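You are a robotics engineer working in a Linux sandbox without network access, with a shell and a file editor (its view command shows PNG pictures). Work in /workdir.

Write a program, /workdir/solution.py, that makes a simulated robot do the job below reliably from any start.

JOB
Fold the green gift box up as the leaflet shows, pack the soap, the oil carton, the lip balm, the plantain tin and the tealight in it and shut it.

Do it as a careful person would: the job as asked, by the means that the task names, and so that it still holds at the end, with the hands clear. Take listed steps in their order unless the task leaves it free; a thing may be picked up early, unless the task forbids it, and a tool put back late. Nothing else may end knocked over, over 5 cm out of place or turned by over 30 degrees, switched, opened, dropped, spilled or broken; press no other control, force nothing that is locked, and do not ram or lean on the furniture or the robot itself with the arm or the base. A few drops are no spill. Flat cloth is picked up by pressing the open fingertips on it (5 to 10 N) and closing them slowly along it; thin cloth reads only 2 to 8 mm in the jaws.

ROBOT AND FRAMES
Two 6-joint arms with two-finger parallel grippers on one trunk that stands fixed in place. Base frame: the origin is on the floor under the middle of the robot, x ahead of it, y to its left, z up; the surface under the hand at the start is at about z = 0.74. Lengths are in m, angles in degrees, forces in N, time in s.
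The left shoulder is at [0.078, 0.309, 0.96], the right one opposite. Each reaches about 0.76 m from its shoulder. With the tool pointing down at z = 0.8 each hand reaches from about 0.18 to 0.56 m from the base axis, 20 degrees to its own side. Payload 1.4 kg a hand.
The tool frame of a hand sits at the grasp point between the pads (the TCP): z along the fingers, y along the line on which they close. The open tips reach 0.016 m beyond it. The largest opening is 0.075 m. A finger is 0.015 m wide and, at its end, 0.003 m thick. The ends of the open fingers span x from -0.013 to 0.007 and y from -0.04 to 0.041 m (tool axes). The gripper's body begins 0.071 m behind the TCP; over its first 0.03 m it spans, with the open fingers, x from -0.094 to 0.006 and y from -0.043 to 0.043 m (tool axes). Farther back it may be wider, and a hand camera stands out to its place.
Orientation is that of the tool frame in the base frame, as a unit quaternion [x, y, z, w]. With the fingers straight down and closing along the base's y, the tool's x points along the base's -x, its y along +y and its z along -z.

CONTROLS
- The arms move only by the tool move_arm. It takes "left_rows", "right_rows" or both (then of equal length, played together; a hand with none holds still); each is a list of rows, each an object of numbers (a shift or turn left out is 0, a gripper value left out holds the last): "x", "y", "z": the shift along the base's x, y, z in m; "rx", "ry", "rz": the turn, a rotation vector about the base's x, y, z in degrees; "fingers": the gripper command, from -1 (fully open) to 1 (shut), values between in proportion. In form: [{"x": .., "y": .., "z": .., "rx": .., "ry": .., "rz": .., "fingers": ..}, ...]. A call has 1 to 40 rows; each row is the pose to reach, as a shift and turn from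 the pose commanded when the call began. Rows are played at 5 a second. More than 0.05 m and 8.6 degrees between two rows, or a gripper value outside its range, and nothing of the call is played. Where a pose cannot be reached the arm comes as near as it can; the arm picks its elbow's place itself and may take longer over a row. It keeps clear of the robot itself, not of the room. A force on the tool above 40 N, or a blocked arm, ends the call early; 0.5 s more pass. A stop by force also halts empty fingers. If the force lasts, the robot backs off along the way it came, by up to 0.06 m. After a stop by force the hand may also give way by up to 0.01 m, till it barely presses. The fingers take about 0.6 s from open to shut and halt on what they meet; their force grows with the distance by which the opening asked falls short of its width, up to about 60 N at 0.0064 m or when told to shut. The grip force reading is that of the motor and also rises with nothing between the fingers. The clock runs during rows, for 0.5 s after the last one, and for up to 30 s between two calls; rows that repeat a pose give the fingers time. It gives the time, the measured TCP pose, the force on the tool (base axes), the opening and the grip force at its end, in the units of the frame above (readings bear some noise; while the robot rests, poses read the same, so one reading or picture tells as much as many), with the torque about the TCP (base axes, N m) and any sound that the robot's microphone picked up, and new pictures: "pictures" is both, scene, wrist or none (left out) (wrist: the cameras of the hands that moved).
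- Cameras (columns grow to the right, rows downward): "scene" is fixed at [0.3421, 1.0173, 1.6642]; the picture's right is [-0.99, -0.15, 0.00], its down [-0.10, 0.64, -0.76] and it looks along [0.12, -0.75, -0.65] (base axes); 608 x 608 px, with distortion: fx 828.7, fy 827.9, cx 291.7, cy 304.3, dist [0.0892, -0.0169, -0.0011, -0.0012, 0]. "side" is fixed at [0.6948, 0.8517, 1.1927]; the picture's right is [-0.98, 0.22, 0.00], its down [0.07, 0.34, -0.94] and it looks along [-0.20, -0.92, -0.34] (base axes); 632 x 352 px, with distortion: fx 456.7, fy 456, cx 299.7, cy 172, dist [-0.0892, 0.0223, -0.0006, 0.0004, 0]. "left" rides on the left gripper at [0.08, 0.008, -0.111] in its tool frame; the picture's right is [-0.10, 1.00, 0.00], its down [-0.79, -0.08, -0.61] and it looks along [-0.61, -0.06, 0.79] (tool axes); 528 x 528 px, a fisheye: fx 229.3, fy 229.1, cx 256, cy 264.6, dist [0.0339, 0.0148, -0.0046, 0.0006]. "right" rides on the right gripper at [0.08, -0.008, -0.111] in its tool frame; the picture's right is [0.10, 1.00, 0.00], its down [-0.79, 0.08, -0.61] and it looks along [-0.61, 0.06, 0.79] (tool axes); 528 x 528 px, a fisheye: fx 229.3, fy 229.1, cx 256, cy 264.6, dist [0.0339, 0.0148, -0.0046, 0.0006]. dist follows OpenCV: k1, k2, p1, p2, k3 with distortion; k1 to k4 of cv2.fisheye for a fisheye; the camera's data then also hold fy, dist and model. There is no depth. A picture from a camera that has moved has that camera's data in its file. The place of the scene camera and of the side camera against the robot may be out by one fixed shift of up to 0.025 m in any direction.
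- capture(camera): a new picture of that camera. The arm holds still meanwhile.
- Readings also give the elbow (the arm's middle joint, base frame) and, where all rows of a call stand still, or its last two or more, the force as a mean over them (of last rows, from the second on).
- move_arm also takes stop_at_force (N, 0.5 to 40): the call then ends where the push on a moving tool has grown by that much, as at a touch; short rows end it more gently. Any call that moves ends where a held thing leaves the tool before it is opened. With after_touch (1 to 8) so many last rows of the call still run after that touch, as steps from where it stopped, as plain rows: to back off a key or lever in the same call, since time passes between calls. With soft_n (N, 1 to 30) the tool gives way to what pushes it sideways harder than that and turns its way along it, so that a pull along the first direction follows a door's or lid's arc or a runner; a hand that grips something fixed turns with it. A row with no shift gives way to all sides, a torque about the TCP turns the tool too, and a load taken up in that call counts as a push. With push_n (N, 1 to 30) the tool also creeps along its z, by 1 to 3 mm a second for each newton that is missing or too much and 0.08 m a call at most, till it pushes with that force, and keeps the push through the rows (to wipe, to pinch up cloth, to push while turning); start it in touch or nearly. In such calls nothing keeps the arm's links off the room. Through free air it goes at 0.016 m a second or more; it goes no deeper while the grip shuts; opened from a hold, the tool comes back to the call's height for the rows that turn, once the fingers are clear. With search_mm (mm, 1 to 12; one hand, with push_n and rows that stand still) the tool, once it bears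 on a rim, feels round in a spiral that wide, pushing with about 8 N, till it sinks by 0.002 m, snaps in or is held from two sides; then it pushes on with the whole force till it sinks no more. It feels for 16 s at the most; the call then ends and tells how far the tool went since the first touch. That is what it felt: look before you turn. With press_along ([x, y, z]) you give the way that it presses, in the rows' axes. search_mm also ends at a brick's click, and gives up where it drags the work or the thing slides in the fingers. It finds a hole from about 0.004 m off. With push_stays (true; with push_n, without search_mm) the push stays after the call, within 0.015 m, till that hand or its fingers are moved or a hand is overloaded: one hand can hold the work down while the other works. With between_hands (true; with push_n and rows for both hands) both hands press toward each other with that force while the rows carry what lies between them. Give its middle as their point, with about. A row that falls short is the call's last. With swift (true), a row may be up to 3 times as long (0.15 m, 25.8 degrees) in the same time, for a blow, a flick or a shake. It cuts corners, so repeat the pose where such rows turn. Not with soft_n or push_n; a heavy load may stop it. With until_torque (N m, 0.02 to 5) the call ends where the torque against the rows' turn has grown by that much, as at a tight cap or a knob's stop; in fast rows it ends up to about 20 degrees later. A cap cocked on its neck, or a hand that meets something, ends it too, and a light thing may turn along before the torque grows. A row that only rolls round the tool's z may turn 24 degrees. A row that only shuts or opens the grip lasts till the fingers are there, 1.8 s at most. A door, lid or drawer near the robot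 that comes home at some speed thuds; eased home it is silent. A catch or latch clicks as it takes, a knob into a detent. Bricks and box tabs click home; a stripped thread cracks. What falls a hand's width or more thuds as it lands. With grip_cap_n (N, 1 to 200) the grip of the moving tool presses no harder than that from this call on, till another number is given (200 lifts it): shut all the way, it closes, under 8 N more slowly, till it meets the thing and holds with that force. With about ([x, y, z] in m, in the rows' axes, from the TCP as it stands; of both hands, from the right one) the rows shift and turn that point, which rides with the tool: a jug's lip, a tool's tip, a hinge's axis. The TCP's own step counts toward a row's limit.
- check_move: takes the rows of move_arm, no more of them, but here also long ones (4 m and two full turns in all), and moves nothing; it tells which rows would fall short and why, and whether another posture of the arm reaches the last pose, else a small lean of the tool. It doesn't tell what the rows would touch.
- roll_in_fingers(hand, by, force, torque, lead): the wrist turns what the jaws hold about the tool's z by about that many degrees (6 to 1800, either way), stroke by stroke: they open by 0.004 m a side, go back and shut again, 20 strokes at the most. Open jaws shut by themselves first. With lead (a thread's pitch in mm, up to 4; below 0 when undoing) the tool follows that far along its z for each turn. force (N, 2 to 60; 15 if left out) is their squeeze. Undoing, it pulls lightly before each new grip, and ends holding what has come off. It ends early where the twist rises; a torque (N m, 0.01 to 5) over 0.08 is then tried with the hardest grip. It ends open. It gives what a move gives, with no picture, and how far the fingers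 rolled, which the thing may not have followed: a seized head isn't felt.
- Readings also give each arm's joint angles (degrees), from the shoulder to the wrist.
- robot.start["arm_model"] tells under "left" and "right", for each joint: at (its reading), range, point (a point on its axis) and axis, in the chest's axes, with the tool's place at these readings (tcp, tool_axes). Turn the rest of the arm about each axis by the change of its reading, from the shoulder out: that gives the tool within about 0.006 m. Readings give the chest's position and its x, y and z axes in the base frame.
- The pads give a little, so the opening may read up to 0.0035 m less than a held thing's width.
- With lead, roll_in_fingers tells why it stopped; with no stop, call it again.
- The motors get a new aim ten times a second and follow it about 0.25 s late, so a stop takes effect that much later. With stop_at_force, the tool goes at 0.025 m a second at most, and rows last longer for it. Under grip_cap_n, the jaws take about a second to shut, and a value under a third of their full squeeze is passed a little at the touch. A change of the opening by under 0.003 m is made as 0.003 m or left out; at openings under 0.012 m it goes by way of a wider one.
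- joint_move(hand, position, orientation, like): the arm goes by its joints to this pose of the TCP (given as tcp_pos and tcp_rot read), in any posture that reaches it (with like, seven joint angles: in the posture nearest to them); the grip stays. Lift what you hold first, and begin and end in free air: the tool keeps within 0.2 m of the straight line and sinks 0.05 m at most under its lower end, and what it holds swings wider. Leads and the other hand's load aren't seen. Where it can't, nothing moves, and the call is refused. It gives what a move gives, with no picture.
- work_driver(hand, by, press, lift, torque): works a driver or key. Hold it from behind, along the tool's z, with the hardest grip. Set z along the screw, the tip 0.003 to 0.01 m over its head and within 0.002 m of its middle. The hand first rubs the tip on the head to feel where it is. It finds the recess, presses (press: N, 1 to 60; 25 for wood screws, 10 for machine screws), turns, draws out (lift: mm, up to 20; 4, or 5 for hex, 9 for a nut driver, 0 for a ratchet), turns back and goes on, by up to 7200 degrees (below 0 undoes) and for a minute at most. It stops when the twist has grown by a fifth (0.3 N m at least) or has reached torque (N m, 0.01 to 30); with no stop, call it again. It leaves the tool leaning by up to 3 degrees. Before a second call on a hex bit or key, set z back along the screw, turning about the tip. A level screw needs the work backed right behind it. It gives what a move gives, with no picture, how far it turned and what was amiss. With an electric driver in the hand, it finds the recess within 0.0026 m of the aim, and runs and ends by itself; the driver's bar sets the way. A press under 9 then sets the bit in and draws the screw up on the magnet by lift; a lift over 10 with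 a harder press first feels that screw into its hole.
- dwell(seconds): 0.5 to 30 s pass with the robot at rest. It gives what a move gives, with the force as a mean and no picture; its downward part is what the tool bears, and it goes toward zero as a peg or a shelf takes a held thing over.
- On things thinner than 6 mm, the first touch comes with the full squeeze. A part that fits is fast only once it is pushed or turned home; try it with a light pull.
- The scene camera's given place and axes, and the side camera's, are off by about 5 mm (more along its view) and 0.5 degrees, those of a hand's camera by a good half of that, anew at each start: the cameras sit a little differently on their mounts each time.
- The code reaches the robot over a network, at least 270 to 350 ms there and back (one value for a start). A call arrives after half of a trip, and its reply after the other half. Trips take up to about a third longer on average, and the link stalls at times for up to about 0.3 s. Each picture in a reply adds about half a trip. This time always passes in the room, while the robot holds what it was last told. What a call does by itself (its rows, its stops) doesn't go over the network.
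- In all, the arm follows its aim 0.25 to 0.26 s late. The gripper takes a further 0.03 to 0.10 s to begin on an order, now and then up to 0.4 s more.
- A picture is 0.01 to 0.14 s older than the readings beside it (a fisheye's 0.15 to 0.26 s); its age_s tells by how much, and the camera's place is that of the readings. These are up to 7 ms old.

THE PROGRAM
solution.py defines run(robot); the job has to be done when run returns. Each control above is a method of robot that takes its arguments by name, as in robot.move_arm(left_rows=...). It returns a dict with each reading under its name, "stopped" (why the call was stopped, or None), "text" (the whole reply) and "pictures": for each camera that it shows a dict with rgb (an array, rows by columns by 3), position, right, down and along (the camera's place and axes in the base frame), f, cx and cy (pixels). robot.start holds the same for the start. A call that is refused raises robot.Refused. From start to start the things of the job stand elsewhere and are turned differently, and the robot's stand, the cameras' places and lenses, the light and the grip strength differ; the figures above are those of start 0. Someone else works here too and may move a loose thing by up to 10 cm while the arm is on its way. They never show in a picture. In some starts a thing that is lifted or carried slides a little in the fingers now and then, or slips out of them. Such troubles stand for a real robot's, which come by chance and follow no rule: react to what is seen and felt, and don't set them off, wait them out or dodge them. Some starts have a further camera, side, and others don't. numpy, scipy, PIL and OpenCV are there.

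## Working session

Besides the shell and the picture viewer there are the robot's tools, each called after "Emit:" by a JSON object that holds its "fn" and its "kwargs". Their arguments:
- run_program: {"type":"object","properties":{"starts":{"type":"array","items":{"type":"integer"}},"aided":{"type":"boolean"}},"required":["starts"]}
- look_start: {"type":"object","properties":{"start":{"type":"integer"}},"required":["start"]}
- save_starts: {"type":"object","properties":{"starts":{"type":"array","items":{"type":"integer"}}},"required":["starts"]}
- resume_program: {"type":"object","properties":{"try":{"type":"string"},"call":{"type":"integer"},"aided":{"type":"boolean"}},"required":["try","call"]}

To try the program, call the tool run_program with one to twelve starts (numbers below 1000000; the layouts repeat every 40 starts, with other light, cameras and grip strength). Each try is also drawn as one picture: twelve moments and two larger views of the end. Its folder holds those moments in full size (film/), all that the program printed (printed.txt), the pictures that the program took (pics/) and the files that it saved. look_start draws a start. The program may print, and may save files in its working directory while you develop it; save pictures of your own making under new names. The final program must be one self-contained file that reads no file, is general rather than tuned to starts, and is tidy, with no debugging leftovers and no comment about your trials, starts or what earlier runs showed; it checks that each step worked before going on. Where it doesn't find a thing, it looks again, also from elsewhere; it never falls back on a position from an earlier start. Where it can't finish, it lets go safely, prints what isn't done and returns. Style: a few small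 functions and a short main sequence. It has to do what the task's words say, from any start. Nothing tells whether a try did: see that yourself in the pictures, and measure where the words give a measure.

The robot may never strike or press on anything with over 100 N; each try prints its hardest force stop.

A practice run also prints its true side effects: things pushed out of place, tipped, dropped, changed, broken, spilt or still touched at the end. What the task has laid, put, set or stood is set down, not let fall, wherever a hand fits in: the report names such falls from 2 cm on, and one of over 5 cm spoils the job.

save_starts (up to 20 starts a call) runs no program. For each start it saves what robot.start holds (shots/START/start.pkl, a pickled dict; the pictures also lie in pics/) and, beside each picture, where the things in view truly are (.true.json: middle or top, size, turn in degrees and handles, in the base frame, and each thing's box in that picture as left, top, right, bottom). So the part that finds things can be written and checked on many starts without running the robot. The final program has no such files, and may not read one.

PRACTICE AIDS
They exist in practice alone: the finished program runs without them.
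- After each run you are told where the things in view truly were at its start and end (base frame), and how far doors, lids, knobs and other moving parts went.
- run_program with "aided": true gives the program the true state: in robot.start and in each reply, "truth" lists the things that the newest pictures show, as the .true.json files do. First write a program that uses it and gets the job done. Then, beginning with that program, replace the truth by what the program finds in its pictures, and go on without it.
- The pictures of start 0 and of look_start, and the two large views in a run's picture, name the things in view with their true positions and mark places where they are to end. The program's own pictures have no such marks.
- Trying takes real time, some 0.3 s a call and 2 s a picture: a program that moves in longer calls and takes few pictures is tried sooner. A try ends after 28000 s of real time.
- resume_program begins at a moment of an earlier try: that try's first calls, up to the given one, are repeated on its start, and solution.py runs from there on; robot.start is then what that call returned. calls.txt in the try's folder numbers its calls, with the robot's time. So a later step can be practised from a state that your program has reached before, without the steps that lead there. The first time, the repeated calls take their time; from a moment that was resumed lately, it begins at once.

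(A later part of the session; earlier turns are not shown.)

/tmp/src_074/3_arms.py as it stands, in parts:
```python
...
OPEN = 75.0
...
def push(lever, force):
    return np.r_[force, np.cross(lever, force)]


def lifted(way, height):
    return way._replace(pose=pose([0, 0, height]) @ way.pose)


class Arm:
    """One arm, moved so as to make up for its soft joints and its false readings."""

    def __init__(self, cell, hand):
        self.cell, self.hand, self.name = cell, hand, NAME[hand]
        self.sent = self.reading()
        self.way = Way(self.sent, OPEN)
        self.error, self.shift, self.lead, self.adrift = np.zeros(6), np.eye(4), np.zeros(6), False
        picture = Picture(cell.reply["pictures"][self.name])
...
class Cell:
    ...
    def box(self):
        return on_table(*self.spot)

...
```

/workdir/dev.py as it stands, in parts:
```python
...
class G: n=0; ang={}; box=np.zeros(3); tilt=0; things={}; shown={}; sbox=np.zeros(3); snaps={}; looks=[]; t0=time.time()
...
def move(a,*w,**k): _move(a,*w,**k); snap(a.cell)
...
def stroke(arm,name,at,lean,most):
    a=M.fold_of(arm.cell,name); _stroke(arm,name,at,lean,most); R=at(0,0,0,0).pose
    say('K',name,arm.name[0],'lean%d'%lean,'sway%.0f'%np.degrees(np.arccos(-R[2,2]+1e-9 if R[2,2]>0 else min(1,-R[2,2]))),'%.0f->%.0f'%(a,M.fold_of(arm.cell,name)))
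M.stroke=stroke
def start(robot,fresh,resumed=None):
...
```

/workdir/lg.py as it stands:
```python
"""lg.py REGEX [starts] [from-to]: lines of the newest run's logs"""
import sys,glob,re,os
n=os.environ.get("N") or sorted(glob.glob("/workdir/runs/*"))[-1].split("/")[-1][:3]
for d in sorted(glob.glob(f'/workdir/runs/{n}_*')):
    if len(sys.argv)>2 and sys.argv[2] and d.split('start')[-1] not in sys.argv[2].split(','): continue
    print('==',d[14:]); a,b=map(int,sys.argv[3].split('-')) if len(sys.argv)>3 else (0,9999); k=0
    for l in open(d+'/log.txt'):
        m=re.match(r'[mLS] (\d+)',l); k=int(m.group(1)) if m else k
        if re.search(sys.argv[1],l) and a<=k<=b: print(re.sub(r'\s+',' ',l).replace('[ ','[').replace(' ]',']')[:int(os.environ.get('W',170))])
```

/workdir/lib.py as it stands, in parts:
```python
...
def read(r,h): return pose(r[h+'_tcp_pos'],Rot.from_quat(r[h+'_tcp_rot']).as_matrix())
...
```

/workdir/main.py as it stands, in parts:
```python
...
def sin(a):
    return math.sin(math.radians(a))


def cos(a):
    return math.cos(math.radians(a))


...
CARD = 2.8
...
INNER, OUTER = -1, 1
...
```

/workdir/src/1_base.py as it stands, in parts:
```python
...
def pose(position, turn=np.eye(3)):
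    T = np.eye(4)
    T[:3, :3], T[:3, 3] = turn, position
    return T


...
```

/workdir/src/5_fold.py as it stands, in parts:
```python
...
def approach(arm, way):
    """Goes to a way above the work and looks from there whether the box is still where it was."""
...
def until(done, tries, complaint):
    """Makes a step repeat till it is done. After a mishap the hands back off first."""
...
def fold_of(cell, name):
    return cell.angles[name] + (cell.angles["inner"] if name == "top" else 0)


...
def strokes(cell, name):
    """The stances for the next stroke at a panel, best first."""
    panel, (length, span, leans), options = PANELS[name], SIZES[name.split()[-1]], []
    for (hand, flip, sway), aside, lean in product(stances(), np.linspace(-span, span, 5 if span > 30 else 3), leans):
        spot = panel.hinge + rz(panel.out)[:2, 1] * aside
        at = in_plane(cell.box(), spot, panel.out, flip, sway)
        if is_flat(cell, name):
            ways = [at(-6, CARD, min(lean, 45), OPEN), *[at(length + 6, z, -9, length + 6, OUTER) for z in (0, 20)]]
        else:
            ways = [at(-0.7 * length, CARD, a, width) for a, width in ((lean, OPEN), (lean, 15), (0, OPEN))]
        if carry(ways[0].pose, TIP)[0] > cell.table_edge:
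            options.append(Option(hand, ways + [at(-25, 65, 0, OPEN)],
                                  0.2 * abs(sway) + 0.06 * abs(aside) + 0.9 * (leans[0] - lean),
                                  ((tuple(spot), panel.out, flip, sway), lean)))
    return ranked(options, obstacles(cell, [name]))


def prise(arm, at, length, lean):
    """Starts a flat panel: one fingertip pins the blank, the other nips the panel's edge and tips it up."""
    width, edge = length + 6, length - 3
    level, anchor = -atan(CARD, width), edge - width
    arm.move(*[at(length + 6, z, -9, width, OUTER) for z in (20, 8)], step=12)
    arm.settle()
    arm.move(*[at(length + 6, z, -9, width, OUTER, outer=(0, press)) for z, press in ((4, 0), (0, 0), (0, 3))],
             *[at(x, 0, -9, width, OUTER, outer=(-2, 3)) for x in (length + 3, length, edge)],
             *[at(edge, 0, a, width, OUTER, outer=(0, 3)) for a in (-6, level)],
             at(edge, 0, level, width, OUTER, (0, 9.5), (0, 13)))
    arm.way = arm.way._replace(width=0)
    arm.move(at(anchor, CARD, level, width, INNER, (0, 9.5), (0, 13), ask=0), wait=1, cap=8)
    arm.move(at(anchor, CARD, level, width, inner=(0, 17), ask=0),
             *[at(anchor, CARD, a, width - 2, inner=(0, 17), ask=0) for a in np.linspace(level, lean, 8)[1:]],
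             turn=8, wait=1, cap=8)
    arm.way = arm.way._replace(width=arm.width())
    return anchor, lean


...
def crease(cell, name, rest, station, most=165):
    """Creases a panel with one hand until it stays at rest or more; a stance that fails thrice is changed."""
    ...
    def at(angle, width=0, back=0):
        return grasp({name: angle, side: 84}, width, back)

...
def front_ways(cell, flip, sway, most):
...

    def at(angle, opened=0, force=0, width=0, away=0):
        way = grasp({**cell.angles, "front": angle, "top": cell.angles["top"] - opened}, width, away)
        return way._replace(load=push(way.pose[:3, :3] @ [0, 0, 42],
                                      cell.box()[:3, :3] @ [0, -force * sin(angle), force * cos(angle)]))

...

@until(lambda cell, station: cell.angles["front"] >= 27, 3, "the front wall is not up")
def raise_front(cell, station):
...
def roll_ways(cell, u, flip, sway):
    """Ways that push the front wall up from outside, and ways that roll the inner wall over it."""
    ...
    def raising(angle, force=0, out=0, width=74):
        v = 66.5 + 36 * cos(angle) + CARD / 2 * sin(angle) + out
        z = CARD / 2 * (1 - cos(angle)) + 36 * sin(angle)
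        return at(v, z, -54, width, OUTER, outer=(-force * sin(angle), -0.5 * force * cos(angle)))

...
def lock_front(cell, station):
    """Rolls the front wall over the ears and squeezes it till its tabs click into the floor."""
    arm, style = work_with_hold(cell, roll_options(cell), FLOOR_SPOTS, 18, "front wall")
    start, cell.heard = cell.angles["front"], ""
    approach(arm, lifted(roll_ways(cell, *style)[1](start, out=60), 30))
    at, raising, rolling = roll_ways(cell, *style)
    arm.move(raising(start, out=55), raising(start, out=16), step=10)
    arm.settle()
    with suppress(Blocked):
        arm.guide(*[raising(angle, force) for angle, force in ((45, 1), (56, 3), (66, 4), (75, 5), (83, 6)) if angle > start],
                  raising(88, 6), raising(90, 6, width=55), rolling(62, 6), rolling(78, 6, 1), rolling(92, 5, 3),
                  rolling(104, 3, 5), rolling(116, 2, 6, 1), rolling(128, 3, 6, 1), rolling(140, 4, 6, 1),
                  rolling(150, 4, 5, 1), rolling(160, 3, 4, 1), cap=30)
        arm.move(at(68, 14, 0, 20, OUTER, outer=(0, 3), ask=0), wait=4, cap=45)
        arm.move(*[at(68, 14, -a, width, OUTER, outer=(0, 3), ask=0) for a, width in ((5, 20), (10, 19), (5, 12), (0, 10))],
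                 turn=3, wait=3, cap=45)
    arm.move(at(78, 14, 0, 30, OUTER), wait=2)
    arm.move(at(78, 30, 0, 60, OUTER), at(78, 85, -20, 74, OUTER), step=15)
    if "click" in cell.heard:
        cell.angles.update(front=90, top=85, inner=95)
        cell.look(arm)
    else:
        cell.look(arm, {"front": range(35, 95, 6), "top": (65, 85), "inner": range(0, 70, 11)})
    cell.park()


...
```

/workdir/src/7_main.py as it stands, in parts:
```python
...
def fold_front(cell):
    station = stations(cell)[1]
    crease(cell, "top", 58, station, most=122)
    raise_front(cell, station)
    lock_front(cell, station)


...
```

```bash
cd /workdir; W=170 python3 lg.py '^[SKPXBw]|^ma|^re|front|guide|swing_p' | tail -90
```

```text
m 397 t905 move<guide l (-3 53 8) e(9 10 -6) w27 g4 inner=124 top=30 ns=87 
m 398 t907 move<guide l (-1 58 4) e(8 9 0) w20 g7 top=41 STOP stopped in row 2 (left hand): the held thing 
m 400 t911 move<guide l (-0 58 4) e(8 9 0) w20 g7 
m 401 t913 move<lock_front l (-2 62 4) e(2 -4 10) w8 g42 top=57 
m 402 t916 move<lock_front l (-3 66 4) e(3 -3 10) w8 g40 box(386 16 1) inner=120 top=59 
m 403 t918 move<lock_front l (-1 59 8) e(1 4 6) w30 g0 inner=108 top=46 front=88 
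m 404 t920 move<lock_front l (2 48 96) e(-2 -4 2) w74 g0 inner=73 top=30 nfe=83 front=53 ffe=82 ns=84 
L 408 lock_front<run_step l [202, 132] d[-2.3 -2.4 0.1] err [-0.3 0.6 -0.4 -0.3 -1. -0.5] BAD top:82/30 inner:20/73 ffe:90/82 
P 15 (-1, [0, -1, 0], (0, -30)) 
L 421 approach<lock_front l [181, 145] d[-0.7 -1.9 -0.2] err [-0.8 0.3 -0.3 -0.2 -1.2 -0.9] BAD top:80/30 inner:18/73 ffe:90/82 
m 422 t959 move<lock_front l (-5 84 57) e(5 1 1) w74 g0 
m 423 t960 settle<lock_front l (4 84 60) e(-4 0 -2) w74 g0 
m 424 t961 move<guide l (-1 64 64) e(1 2 -3) w74 g1 front=63 
m 425 t963 move<guide l (-1 58 65) e(2 4 -3) w74 g0 front=71 ffe=86 
m 426 t964 move<guide l (-1 53 68) e(3 5 -4) w74 g1 nfe=89 front=80 
m 427 t965 move<guide l (-2 48 69) e(4 6 -5) w74 g1 front=88 ffe=91 
m 428 t966 move<guide l (-1 47 69) e(4 6 -6) w74 g1 ffe=93 
m 429 t968 move<guide l (0 52 58) e(3 6 -3) w55 g1 box(386 18 0) ns=87 nbe=82 
m 430 t969 move<guide l (-0 47 54) e(4 7 -4) w55 g2 front=90 
m 431 t971 move<guide l (-1 44 48) e(4 8 -4) w52 g1 
m 432 t973 move<guide l (-2 44 41) e(5 8 -1) w47 g1 
m 433 t974 move<guide l (-2 44 37) e(6 9 -1) w47 g0 inner=84 top=27 
m 434 t976 move<guide l (-2 49 34) e(7 6 -3) w40 g1 inner=95 front=88 ffe=89 STOP stopped in row 2 (left hand): the held thing 
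m 436 t981 move<guide l (-2 49 27) e(7 7 3) w41 g1 inner=94 top=36 
m 437 t982 move<guide l (-2 50 26) e(9 7 2) w36 g1 inner=99 
m 438 t983 move<guide l (-3 52 24) e(10 8 -0) w31 g2 inner=104 top=40 
m 439 t985 move<guide l (-2 55 23) e(11 7 -4) w27 g2 inner=108 top=43 STOP stopped in row 2 (left hand): the held thing 
m 441 t989 move<guide l (-3 54 22) e(11 8 -3) w27 g2 
m 442 t991 move<guide l (-2 58 19) e(12 7 -4) w20 g3 inner=113 top=48 STOP stopped in row 2 (left hand): the held thing 
m 444 t995 move<guide l (-1 58 15) e(11 7 -1) w20 g3 
m 445 t997 move<lock_front l (-2 63 14) e(2 -4 -0) w8 g44 inner=122 top=58 front=91 
m 446 t1000 move<lock_front l (-2 65 13) e(2 -2 1) w8 g44 box(387 19 1) 
m 447 t1002 move<lock_front l (-2 60 12) e(2 3 2) w30 g0 inner=109 top=48 
m 448 t1004 move<lock_front l (2 47 96) e(-1 -4 2) w74 g0 inner=73 top=32 nfe=86 front=52 ffe=82 
L 452 lock_front<run_step l [190, 161] d[-1.8 -3.3 0.8] err [-0.3 0.7 -0.3 -0.5 -1.1 -0.5] BAD top:83/32 inner:21/73 ffe:90/82 
P 15 (-1, [0, -1, 0], (0, -30)) 
L 465 approach<lock_front l [189, 145] d[-1.1 -2.1 0.5] err [-0.8 0.5 -0.3 -0.4 -1.3 -0.9] BAD top:81/32 inner:19/73 ffe:89/82 
m 466 t1043 move<lock_front l (-5 84 56) e(5 1 2) w74 g0 
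m 467 t1045 settle<lock_front l (4 84 60) e(-4 0 -2) w74 g0 
m 468 t1046 move<guide l (-2 63 64) e(2 3 -3) w74 g0 nfe=85 front=65 ffe=84 ns=83 
m 469 t1047 move<guide l (-2 58 66) e(2 4 -4) w74 g1 front=72 
m 470 t1049 move<guide l (-2 53 68) e(3 6 -5) w74 g1 nfe=88 front=80 ffe=88 
m 471 t1050 move<guide l (1 48 71) e(1 7 -8) w74 g1 front=88 ffe=90 
m 472 t1051 move<guide l (1 47 71) e(1 6 -9) w74 g1 nfe=92 
m 473 t1052 move<guide l (-5 53 55) e(6 5 -3) w55 g0 
m 474 t1054 move<guide l (-6 47 52) e(9 7 -2) w55 g2 front=91 ffe=94 
m 475 t1056 move<guide l (-5 44 48) e(12 8 -3) w52 g2 
m 476 t1057 move<guide l (-5 44 40) e(14 8 -0) w47 g1 
m 477 t1059 move<guide l (-4 44 36) e(16 9 1) w47 g1 inner=82 top=29 
m 478 t1060 move<guide l (-3 48 33) e(17 7 -1) w42 g1 inner=92 ffe=90 
m 479 t1062 move<guide l (-4 51 31) e(20 6 -4) w37 g4 inner=98 top=31 nfe=89 front=88 STOP stopped in row 2 (left hand): the held thing 
m 481 t1066 move<guide l (-3 51 26) e(18 6 0) w36 g2 top=35 
m 482 t1068 move<guide l (-3 53 24) e(20 6 -2) w31 g4 inner=104 top=38 ns=85 STOP stopped in row 2 (left hand): the held thing 
m 484 t1072 move<guide l (-3 52 21) e(20 7 1) w31 g2 top=42 
m 485 t1073 move<guide l (-2 54 20) e(20 7 -1) w26 g3 inner=108 nfe=91 front=90 
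m 486 t1075 move<guide l (-1 59 17) e(20 5 -2) w20 g3 inner=113 top=49 STOP stopped in row 2 (left hand): the held thing 
m 488 t1080 move<guide l (0 60 15) e(19 5 1) w20 g3 
m 489 t1081 move<lock_front l (-1 63 12) e(1 -5 2) w8 g46 inner=122 top=58 
m 490 t1084 move<lock_front l (-1 65 12) e(1 -2 2) w8 g46 box(389 24 2) 
m 491 t1086 move<lock_front l (-1 59 13) e(1 4 1) w30 g0 inner=107 top=48 
m 492 t1088 move<lock_front l (2 48 95) e(-2 -5 3) w74 g0 inner=73 top=32 nfe=85 front=53 ffe=82 
L 496 lock_front<run_step l [192, 156] d[-1.8 -2. 0.2] err [-0.3 0.6 -0.2 -0.5 -1. -0.5] BAD top:64/32 inner:43/73 ffe:89/82 
P 15 (-1, [0, -1, 0], (0, -30)) 
L 509 approach<lock_front l [192, 154] d[-1.3 -1.6 0.2] err [-0.8 0.5 -0.2 -0.5 -1.3 -0.9] BAD top:62/32 inner:42/73 ffe:89/82 
m 510 t1126 move<lock_front l (-6 84 58) e(6 1 1) w74 g0 
m 511 t1128 settle<lock_front l (2 85 58) e(-2 -1 1) w74 g0 
m 512 t1129 move<guide l (-4 64 61) e(4 2 -0) w74 g0 front=61 
m 513 t1130 move<guide l (-4 58 65) e(6 4 -1) w74 g1 nfe=86 front=72 ffe=86 ns=83 
m 514 t1132 move<guide l (-3 53 67) e(6 5 -2) w74 g1 front=80 
m 515 t1133 move<guide l (-1 48 69) e(6 7 -4) w74 g1 nfe=89 front=87 ffe=89 
m 516 t1134 move<guide l (2 47 70) e(4 6 -5) w74 g0 nfe=92 front=89 ffe=92 
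m 517 t1135 move<guide l (-0 52 59) e(5 5 -4) w55 g1 inner=71 
m 518 t1137 move<guide l (-3 47 54) e(7 7 -3) w55 g2 nfe=94 
m 519 t1139 move<guide l (-3 44 48) e(9 9 -3) w52 g1 
m 520 t1140 move<guide l (-3 44 40) e(10 9 0) w49 g1 nfe=91 
m 521 t1141 move<guide l (-3 44 35) e(12 10 2) w47 g1 inner=82 top=30 
m 522 t1143 move<guide l (-3 49 32) e(13 7 0) w40 g1 inner=93 
m 523 t1144 move<guide l (-3 50 30) e(14 8 -3) w36 g2 inner=98 ffe=90 
m 524 t1146 move<guide l (-3 52 29) e(16 7 -8) w31 g3 inner=103 top=35 STOP stopped in row 2 (left hand): the held thing 
m 526 t1150 move<guide l (-3 52 23) e(16 8 -3) w31 g2 top=39 
m 527 t1151 move<guide l (-3 54 21) e(17 9 -4) w27 g4 inner=108 top=42 
m 528 t1153 move<guide l (-2 59 18) e(18 7 -6) w20 g3 inner=112 top=49 STOP stopped in row 2 (left hand): the held thing 
m 530 t1158 move<guide l (-0 59 13) e(16 7 -1) w20 g2 inner=115 
m 531 t1159 move<lock_front l (-3 63 4) e(3 -4 10) w8 g42 inner=122 top=57 
m 532 t1162 move<lock_front l (-4 66 4) e(4 -3 10) w8 g43 box(391 33 3) inner=120 top=60 
m 533 t1164 move<lock_front l (-2 59 8) e(2 4 6) w30 g1 inner=106 top=47 
m 534 t1166 move<lock_front l (3 48 95) e(-2 -5 3) w72 g0 inner=73 top=33 nfe=86 front=52 ffe=82 nbe=84 
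L 538 lock_front<run_step l [199, 150] d[-1.8 -2.4 0.1] err [-0.4 0.6 -0.2 -0.5 -1.1 -0.6] BAD top:64/33 inner:43/73 ffe:89/82 
X py", line 3, in go| def go(c): M.fold_front(c)| ~~~~~~~~~~~~^^^| File "/workdir/main.py", line 1408, in fold_front| lock_front(cell, station)| ~~~~~~~~~~^^^^^^^^^^^^^^^
wall 973 
```

```bash
cd /workdir; W=150 python3 lg.py '^[SKPXBw]|^ma|^re|front|guide|swing_p' 24 0-398 | cut -c1-150
```

```text
== 078_start24
match 0.08000000000000229 596.2 [0.2774, 0.4502, 0.9615] [0.2791, -0.4501, 0.9646] 
resumed /workdir/runs/074_start24/cell.pkl 254 
K top l lean55 sway10 -0->-0 
K top l lean55 sway10 -0->9 
m 285 t666 settle<prise r (-35 124 9) e(15 21 4) w60 g0 inner=2 top=1 front=-2 
K top r lean55 sway10 9->7 
m 301 t706 move<prise l (-24 144 -0) e(3 -8 2) w60 g0 front=-0 
K top l lean55 sway10 8->16 
S 320 t745 slide [370 0 0] box(366 1 -1) inner=10 top=7 nfe=83 ffe=81 ns=84 fs=83 nbe=82 fbe=81 
K top r lean46 sway10 16->28 
K top r lean46 sway10 28->70 
S 346 t799 crease top box(369 -4 0) inner=59 top=13 nfe=82 ffe=81 ns=84 fs=83 nbe=81 fbe=81 
P 12 (-1, [1, 0, 75], (0, -30)) 
L 357 approach<swing_panel l [140, 185] d[-0.5 -1.9 -0.2] err [-0.3 0.4 -0.7 -0.2 -0.9 -0.7] BAD top:70/13 inner:-3/59 nfe:89/82 ffe:91/81 
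m 358 t829 move<swing_panel l (-3 132 26) e(3 -4 5) w2 g19 inner=55 
m 359 t834 move<swing_panel l (-6 59 84) e(6 11 -4) w3 g20 inner=14 top=7 nfe=89 front=86 ffe=89 ns=82 
m 360 t837 move<swing_panel l (0 93 104) e(-0 1 3) w30 g0 inner=44 top=11 nfe=83 front=44 ffe=82 
L 363 raise_front<run_step l [166, 119] d[-1.6 -2. 0.1] err [-0.4 0.8 -0.6 -0.5 -1. -0.1] BAD top:59/11 inner:-4/44 ffe:91/82 
S 367 t854 raise_front [370 0 0] box(377 4 0) inner=44 top=11 nfe=83 front=44 ffe=82 ns=82 fs=80 nbe=82 fbe=81 
P 16 (-1, [0, -1, 0], (0, -30)) 
L 371 approach<pin r [167, 202] d[-1.2 -1.4 -0.] err [-0.5 -0. 1. -1.3 -0.6 1.9] BAD front:40/44 top:60/11 inner:-3/44 ffe:90/82 
L 376 approach<lock_front l [176, 145] d[-0.9 -1.7 -0.3] err [-0.6 0.3 -0.3 -0.3 -1.2 -1.] BAD top:57/11 inner:-5/44 ffe:90/82 
m 377 t875 move<lock_front l (-4 90 52) e(4 -1 1) w75 g0 inner=53 top=14 front=62 
m 378 t877 settle<lock_front l (-1 89 53) e(1 1 0) w75 g0 
m 379 t878 move<guide l (-5 69 56) e(5 2 0) w75 g0 inner=47 front=46 
m 380 t879 move<guide l (-4 62 62) e(7 5 -1) w75 g0 front=60 
m 381 t881 move<guide l (-4 60 63) e(8 4 -0) w75 g0 front=65 
m 382 t882 move<guide l (-3 54 66) e(10 5 -1) w75 g0 nfe=86 front=76 ffe=86 
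m 383 t883 move<guide l (-3 49 67) e(11 5 -1) w75 g0 front=83 
m 384 t884 move<guide l (6 46 72) e(4 6 -5) w75 g0 nfe=89 front=88 ffe=89 
m 385 t886 move<guide l (1 52 58) e(6 5 -1) w57 g0 box(384 13 -1) 
m 386 t887 move<guide l (-0 46 56) e(6 7 -4) w54 g2 inner=52 nfe=96 front=91 ffe=94 
m 387 t889 move<guide l (-1 43 51) e(7 9 -5) w51 g1 inner=64 top=17 nfe=103 ffe=100 
m 388 t890 move<guide l (-1 42 49) e(8 11 -9) w48 g0 inner=70 
m 389 t892 move<guide l (-1 44 48) e(8 11 -16) w45 g0 inner=77 
m 390 t893 move<guide l (-1 45 46) e(8 13 -25) w43 g7 inner=85 top=14 nfe=100 
m 391 t894 move<guide l (-1 46 44) e(8 13 -33) w40 g13 inner=94 top=11 ffe=97 
m 392 t896 move<guide l (-3 50 24) e(8 11 -19) w32 g11 inner=110 top=29 nfe=91 ffe=91 ns=84 
m 393 t898 move<guide l (-3 53 20) e(9 10 -18) w27 g4 inner=115 top=36 STOP stopped in row 2 (left hand): the held thing 
m 397 t905 move<guide l (-3 53 8) e(9 10 -6) w27 g4 inner=124 top=30 ns=87 
m 398 t907 move<guide l (-1 58 4) e(8 9 0) w20 g7 top=41 STOP stopped in row 2 (left hand): the held thing 
```

```bash
cd /workdir; python3 - <<'E'
p='src/5_fold.py'; s=open(p).read()
s=s.replace('''*[at(length + 6, z, -9, length + 6, OUTER) for z in (0, 20)]]''','''*[at(length + 6, z, -9, length + 16, OUTER) for z in (0, 20)]]''')
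s=s.replace('ways = [at(-6, CARD, min(lean, 45), OPEN),','ways = [at(-16, CARD, min(lean, 45), OPEN),')
s=s.replace('width, edge = length + 6, length - 3','width, edge = length + 16, length - 3')
a=s.index('    def at(angle, opened=0'); b=s.index('@until(lambda cell, station: cell.angles["front"] >= 27')
s=s[:a]+'''    def at(front, top, force=0, width=0, away=0):
        way = grasp({"front": front, "top": top}, width, away)
        return way._replace(load=push(way.pose[:3, :3] @ [0, 0, 42],
                                      cell.box()[:3, :3] @ [0, -force * sin(front), force * cos(front)]))

    front, top, rest = cell.angles["front"], fold_of(cell, "top"), 0.6 * (most - 14)
    return ([at(front, top, 0, width, away) for width, away in ((40, 45), (40, 0), (12, 0), (0, 0))],
            [at(front + k * (most - front), top + k * (28 - top), 2 + 5 * k) for k in np.linspace(0, 1, 9)[1:]],
            [at(most - 15, 42, 4), at(rest, 58), at(rest, 58, 0, 30), at(rest, 58, 0, 30, 45)])


'''+s[b:]
s=s.replace('''    approach(arm, lifted(roll_ways(cell, *style)[1](start, out=60), 30))''','''    approach(arm, backed(roll_ways(cell, *style)[1](start, out=16), 55))''')
s=s.replace('''    arm.move(raising(start, out=55), raising(start, out=16), step=10)''','''    arm.move(raising(start, out=16), step=10)''')
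open(p,'w').write(s)
p='src/3_arms.py'; s=open(p).read()
s=s.replace('''class Arm:''','''def backed(way, distance):
    return way._replace(pose=way.pose @ pose([0, 0, -distance]))


class Arm:''')
open(p,'w').write(s)
p='src/7_main.py'; s=open(p).read()
s=s.replace('crease(cell, "top", 58, station, most=122)','crease(cell, "top", 64, station, most=140)')
open(p,'w').write(s)
open('dev.py','a').write('''
def limit(name,n):
    f=getattr(M,name); k=[0]
    def g(*a,**kw):
        k[0]+=1
        if k[0]>n: raise Exception('limit '+name)
        return f(*a,**kw)
    setattr(M,name,g)
''')
s=open('dev.py').read()
s=s.replace("""'%.0f->%.0f'%(a,M.fold_of(arm.cell,name)))""","""'%.0f->%.0f'%(a,M.fold_of(arm.cell,name)),'true',*['%.0f'%G.ang.get(k,0) for k in [name]+['inner']*(name=='top')])""")
open('dev.py','w').write(s)
E
python3 build.py; cat > solution.py <<'E'
import sys; sys.path.insert(0,'/workdir')
import dev, main as M, numpy as np
dev.limit('work_with_hold',2)
def go(c): M.fold_front(c)
def run(robot): dev.start(robot,M.run,go)
E
```

```text
(no output)
```

Emit:
{"fn": "resume_program", "kwargs": {"try": "074_start24", "call": 254, "aided": true}}

```text
start 24: the program ran to its end; ended at 974 s after 174 calls; force stops 0; side effects: none; picture: runs/079_start24/film.png
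truly, at the start (base frame, m): green gift box middle [0.398, -0.106, 0.741], turned 156.0 degrees; soap middle [0.339, 0.307, 0.75], turned -7.0 degrees; green gift box inside top [0.397, -0.107, 0.743], turned 156.0 degrees; oil carton middle [0.38, -0.518, 0.751], turned 153.0 degrees; lip balm middle [0.389, -0.411, 0.751], turned -65.0 degrees; plantain tin middle [0.345, 0.199, 0.749], turned 168.0 degrees; tealight middle [0.458, 0.235, 0.748], turned -103.0 degrees; green gift box lid middle [0.325, -0.267, 0.741], turned to -0.0 degrees (shut 90.0, open 0.0); green gift box back wall middle [0.361, -0.189, 0.741], turned to -0.0 degrees (shut 90.0, open 0.0); green gift box left lid wing middle [0.429, -0.317, 0.741], turned to 0.0 degrees (shut 90.0, open 0.0); green gift box lid flap middle [0.292, -0.342, 0.741], turned to 0.0 degrees (shut 90.0, open 0.0); green gift box right front ear middle [0.321, 0.03, 0.741], turned to -0.0 degrees (shut 90.0, open 0.0); green gift box left back ear middle [0.476, -0.24, 0.741], turned to 0.0 degrees (shut 90.0, open 0.0); green gift box right lid wing middle [0.219, -0.222, 0.741], turned to 0.0 degrees (shut 90.0, open 0.0); green gift box right back ear middle [0.246, -0.137, 0.741], turned to 0.0 degrees (shut 90.0, open 0.0); green gift box right side middle [0.283, -0.054, 0.741], turned to 0.0 degrees (shut 90.0, open 0.0)
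truly, at the end (base frame, m): green gift box middle [0.381, 0.026, 0.742], turned 179.0 degrees; soap middle [0.339, 0.307, 0.75], turned -7.0 degrees; green gift box inside top [0.381, 0.024, 0.743], turned 179.0 degrees; oil carton middle [0.38, -0.518, 0.751], turned 153.0 degrees; lip balm middle [0.389, -0.411, 0.751], turned -65.0 degrees; plantain tin middle [0.276, 0.23, 0.749], turned 170.0 degrees; tealight middle [0.458, 0.235, 0.748], turned -103.0 degrees; green gift box lid flap middle [0.379, -0.233, 0.742], turned to 0.1 degrees (shut 90.0, open 0.0); green gift box right lid wing middle [0.264, -0.153, 0.742], turned to 0.5 degrees (shut 90.0, open 0.0); green gift box lid middle [0.38, -0.152, 0.742], turned to -0.0 degrees (shut 90.0, open 0.0); green gift box right front ear middle [0.309, 0.09, 0.767], turned to 89.8 degrees (shut 90.0, open 0.0); green gift box wall top middle [0.382, 0.089, 0.791], turned to 80.6 degrees (shut 90.0, open 0.0); green gift box front wall middle [0.382, 0.092, 0.766], turned to 89.5 degrees (shut 90.0, open 0.0); green gift box inner wall middle [0.382, 0.085, 0.768], turned to 98.5 degrees (shut 90.0, open 0.0); green gift box left lid wing middle [0.495, -0.156, 0.742], turned to 0.2 degrees (shut 90.0, open 0.0); green gift box left front ear middle [0.455, 0.088, 0.767], turned to 89.6 degrees (shut 90.0, open 0.0)
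truly, parts that move: green gift box lid turns from 90 (shut) to 0 (open) degrees: -0 at the start, -0.1 to 0.1 on the way, -0 at the end; green gift box back wall turns from 90 (shut) to 0 (open) degrees: -0 at the start, -0.3 to 0.2 on the way, -0 at the end; green gift box left lid wing turns from 90 (shut) to 0 (open) degrees: 0 at the start, 0 to 0.2 on the way, 0.2 at the end; green gift box lid flap turns from 90 (shut) to 0 (open) degrees: 0 at the start, 0 to 0.1 on the way, 0.1 at the end; green gift box right front ear turns from 90 (shut) to 0 (open) degrees: -0 at the start, -0 to 101.2 on the way, 89.8 at the end; green gift box left back ear turns from 90 (shut) to 0 (open) degrees: 0 at the start, 0 to 81.7 on the way, 80.9 at the end; green gift box right lid wing turns from 90 (shut) to 0 (open) degrees: 0 at the start, 0 to 0.6 on the way, 0.5 at the end; green gift box right back ear turns from 90 (shut) to 0 (open) degrees: 0 at the start, 0 to 83.2 on the way, 80.9 at the end
```

```bash
cd /workdir; W=150 python3 lg.py '^[SKPXBw]|front|guide|swing_p' | tail -70
```

```text
== 079_start24
K top l lean55 sway10 -0->-0 true 1 -0 
K top l lean55 sway10 -0->-0 true 1 -0 
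K top l lean55 sway10 -0->-0 true 1 -0 
K top l lean55 sway20 -0->1 true 3 -2 
K top l lean55 sway20 1->9 true 10 -1 
K top l lean55 sway20 9->18 true 19 -0 
K top r lean46 sway10 18->32 true 30 1 
S 350 t811 slide [370 0 0] box(368 1 -1) top=30 nfe=82 ffe=81 ns=84 fs=83 nbe=81 fbe=81 
K top r lean46 sway10 32->76 true 72 3 
S 366 t846 crease top box(371 9 -2) inner=3 top=72 nfe=83 ffe=82 ns=84 fs=83 nbe=81 fbe=81 
P 19 (-1, [1, 0, 75], (0, -30)) 
L 376 approach<swing_panel l [150, 151] d[-0.8 -2.3 0.5] err [-0.3 0.3 -0.7 -0.1 -0.9 -0.8] BAD top:78/72 inner:-1/3 nfe:88/82 ffe:89/82 
m 377 t876 move<swing_panel l (-4 123 30) e(4 0 3) w2 g19 
m 378 t880 move<swing_panel l (-6 61 81) e(6 11 -1) w3 g19 box(374 14 -2) inner=-5 top=22 nfe=89 front=85 ffe=89 ns=82 
m 379 t883 move<swing_panel l (0 99 107) e(-0 1 1) w30 g0 inner=1 top=49 nfe=83 front=43 fs=81 
L 382 raise_front<run_step l [164, 107] d[-0.9 -2.7 0.7] err [-0.6 0.5 -0.7 -0.1 -1.1 -0.6] BAD top:55/49 nfe:88/83 
S 386 t899 raise_front [370 0 0] box(375 14 -1) top=49 nfe=83 front=43 ffe=82 ns=82 fs=81 nbe=81 fbe=81 
P 17 (-1, [0, -1, 0], (0, -30)) 
L 395 approach<lock_front l [168, 156] d[-0.5 -1.9 0.4] err [-0.6 -0.2 -0.5 0.3 -0.9 -0.9] BAD top:54/49 nfe:88/82 ffe:89/82 
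m 396 t920 move<lock_front l (-4 90 52) e(4 -1 3) w75 g0 
m 397 t921 settle<lock_front l (1 88 53) e(-1 1 2) w75 g0 
m 398 t923 move<guide l (-4 70 55) e(4 1 1) w75 g0 
m 399 t924 move<guide l (-4 64 61) e(6 2 -0) w75 g0 front=58 
m 400 t925 move<guide l (-3 60 64) e(7 2 -0) w75 g0 front=67 ffe=84 
m 401 t926 move<guide l (-2 53 67) e(7 4 -2) w75 g0 nfe=87 front=80 ffe=87 
m 402 t928 move<guide l (-1 50 68) e(7 3 -2) w75 g0 front=84 ffe=89 
m 403 t929 move<guide l (-1 47 69) e(8 3 -3) w75 g0 nfe=94 front=88 ffe=95 
m 404 t930 move<guide l (4 51 60) e(3 4 -3) w56 g1 nfe=98 front=91 ffe=99 
m 405 t932 move<guide l (3 48 59) e(2 4 -7) w53 g1 inner=6 
m 406 t933 move<guide l (2 45 57) e(1 5 -13) w50 g0 inner=19 
m 407 t935 move<guide l (2 44 51) e(1 5 -16) w47 g0 inner=29 top=57 nfe=101 ffe=101 
m 408 t936 move<guide l (2 46 47) e(-0 5 -21) w44 g0 inner=42 
m 409 t937 move<guide l (-3 48 15) e(4 4 1) w41 g2 inner=46 top=92 nfe=90 front=88 ffe=90 ns=89 
m 410 t939 move<guide l (-4 49 13) e(6 4 6) w37 g3 inner=51 
m 411 t940 move<guide l (-4 52 12) e(8 4 10) w32 g4 inner=55 top=96 
m 412 t942 move<guide l (-4 56 11) e(10 2 12) w26 g6 inner=62 STOP stopped in row 2 (left hand): the held thing 
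m 414 t946 move<guide l (-4 55 11) e(10 3 12) w26 g6 
m 415 t947 move<guide l (-3 57 12) e(11 4 12) w23 g17 inner=74 top=88 
m 416 t949 move<lock_front l (-3 63 12) e(3 -5 2) w8 g43 inner=110 top=70 front=90 
m 417 t952 move<lock_front l (-3 66 11) e(3 -3 3) w8 g43 box(384 27 -1) inner=108 top=72 
m 418 t954 move<lock_front l (-6 64 8) e(6 -1 6) w30 g0 inner=98 top=80 heard: click, click 
m 419 t956 move<lock_front l (3 46 96) e(-3 -3 1) w72 g0 
L 423 lock_front<run_step l [200, 102] d[-1.9 -2.8 0.8] err [0.1 0.1 -0.6 0.3 -0.5 -0.3] BAD top:85/80 fs:84/81 
S 428 t974 lock_front [370 0 0] box(381 26 -1) inner=98 top=81 nfe=90 front=90 ffe=90 ns=89 fs=89 nbe=81 fbe=81 
wall 602 
```

```bash
cd /workdir; W=140 python3 lg.py 'prise|^K|^L' 24 254-332
```

```text
== 079_start24
L 258 approach<next_stroke l [177, 157] d[-0.2 -2.3 0.3] err [-0.5 0.6 -0.6 -0.1 -1.1 -0.7] BAD nfe:90/82 ffe:89/82 
m 259 t606 move<prise l (-24 144 12) e(4 -3 2) w71 g0 
m 260 t607 settle<prise l (-20 142 13) e(-0 -1 1) w71 g0 
m 261 t610 move<prise l (-25 139 -0) e(5 -7 2) w71 g0 
m 262 t616 move<prise l (-25 136 -1) e(5 -4 2) w64 g7 
m 263 t619 move<prise l (-27 119 18) e(7 2 9) w40 g0 
L 268 stroke<next_stroke l [172, 153] d[-0.5 -2.2 0.4] err [-0.3 0.7 -0.8 -0. -1. -0.6] BAD nfe:90/82 ffe:89/82 
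K top l lean55 sway10 -0->-0 true 1 -0 
m 269 t629 move<prise l (-24 144 10) e(4 -3 3) w69 g0 
m 270 t631 settle<prise l (-20 139 12) e(-0 2 1) w69 g0 
m 271 t634 move<prise l (-24 137 -1) e(4 -6 2) w68 g0 
m 272 t640 move<prise l (-24 135 -1) e(4 -4 3) w64 g12 
m 273 t643 move<prise l (-27 117 18) e(7 3 9) w41 g0 
L 278 stroke<next_stroke l [176, 172] d[-1.1 -3.1 0.5] err [-0.3 0.7 -0.7 -0.1 -1. -0.7] BAD nfe:90/82 ffe:89/82 
K top l lean55 sway10 -0->-0 true 1 -0 
m 279 t653 move<prise l (-25 144 11) e(5 -3 3) w69 g0 
m 280 t654 settle<prise l (-20 142 13) e(0 -1 1) w69 g0 
m 281 t658 move<prise l (-24 138 -1) e(4 -6 2) w69 g0 box(374 -5 0) 
m 282 t664 move<prise l (-24 136 -1) e(4 -4 3) w62 g7 
m 283 t667 move<prise l (-27 118 17) e(7 2 10) w38 g0 
L 288 stroke<next_stroke l [174, 151] d[-0.6 -2.4 -0.3] err [-0.3 0.8 -0.8 -0. -1.1 -0.6] BAD nfe:90/82 ffe:89/82 
K top l lean55 sway10 -0->-0 true 1 -0 
L 292 approach<next_stroke l [171, 143] d[-0.7 -2.6 -0.3] err [-0.6 0.6 -0.7 0. -1.2 -0.6] BAD nfe:90/82 ffe:89/82 
m 293 t682 move<prise l (-4 144 10) e(4 -3 3) w72 g0 
m 294 t683 settle<prise l (1 139 14) e(-1 2 -1) w72 g0 
m 295 t686 move<prise l (-5 137 -2) e(5 -6 3) w68 g0 
m 296 t692 move<prise l (-5 137 -2) e(5 -5 3) w66 g6 
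m 297 t695 move<prise l (-7 119 19) e(7 2 8) w40 g0 top=3 
L 302 stroke<next_stroke l [172, 145] d[-1.2 -2.9 -0.2] err [-0.3 0.7 -0.7 0. -1.1 -0.5] BAD nfe:90/82 ffe:89/82 
K top l lean55 sway20 -0->1 true 3 -2 
m 303 t705 move<prise l (-4 145 11) e(4 -4 3) w69 g0 
m 304 t706 settle<prise l (2 140 15) e(-2 1 -1) w69 g0 
m 305 t710 move<prise l (-5 139 -2) e(5 -7 4) w68 g0 
m 306 t716 move<prise l (-4 136 -1) e(4 -4 2) w62 g11 
m 307 t719 move<prise l (-9 121 16) e(9 -1 11) w33 g0 box(373 -5 0) top=10 
L 312 stroke<next_stroke l [171, 154] d[-0.3 -2.2 -0.1] err [-0.3 0.7 -0.7 -0.1 -1.1 -0.6] BAD nfe:90/82 ffe:89/82 
K top l lean55 sway20 1->9 true 10 -1 
m 313 t729 move<prise l (-4 145 11) e(4 -4 3) w69 g0 
m 314 t731 settle<prise l (-0 138 14) e(0 3 -0) w69 g0 
m 315 t734 move<prise l (-6 137 -1) e(6 -6 3) w68 g0 
m 316 t740 move<prise l (-6 136 -1) e(6 -4 3) w63 g12 
m 317 t743 move<prise l (-9 127 21) e(9 -6 6) w48 g8 box(372 -9 0) inner=13 top=45 
L 322 stroke<next_stroke l [174, 157] d[-0.7 -2.3 -0.1] err [-0.4 0.7 -0.8 -0. -1.1 -0.6] BAD nfe:90/82 ffe:89/81 
K top l lean55 sway20 9->18 true 19 -0 
L 327 approach<next_stroke r [195, 117] d[-0.6 -1.8 -0.1] err [-0.5 0.2 1. -0.8 -0.6 2.5] BAD nfe:90/82 ffe:89/81 
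```

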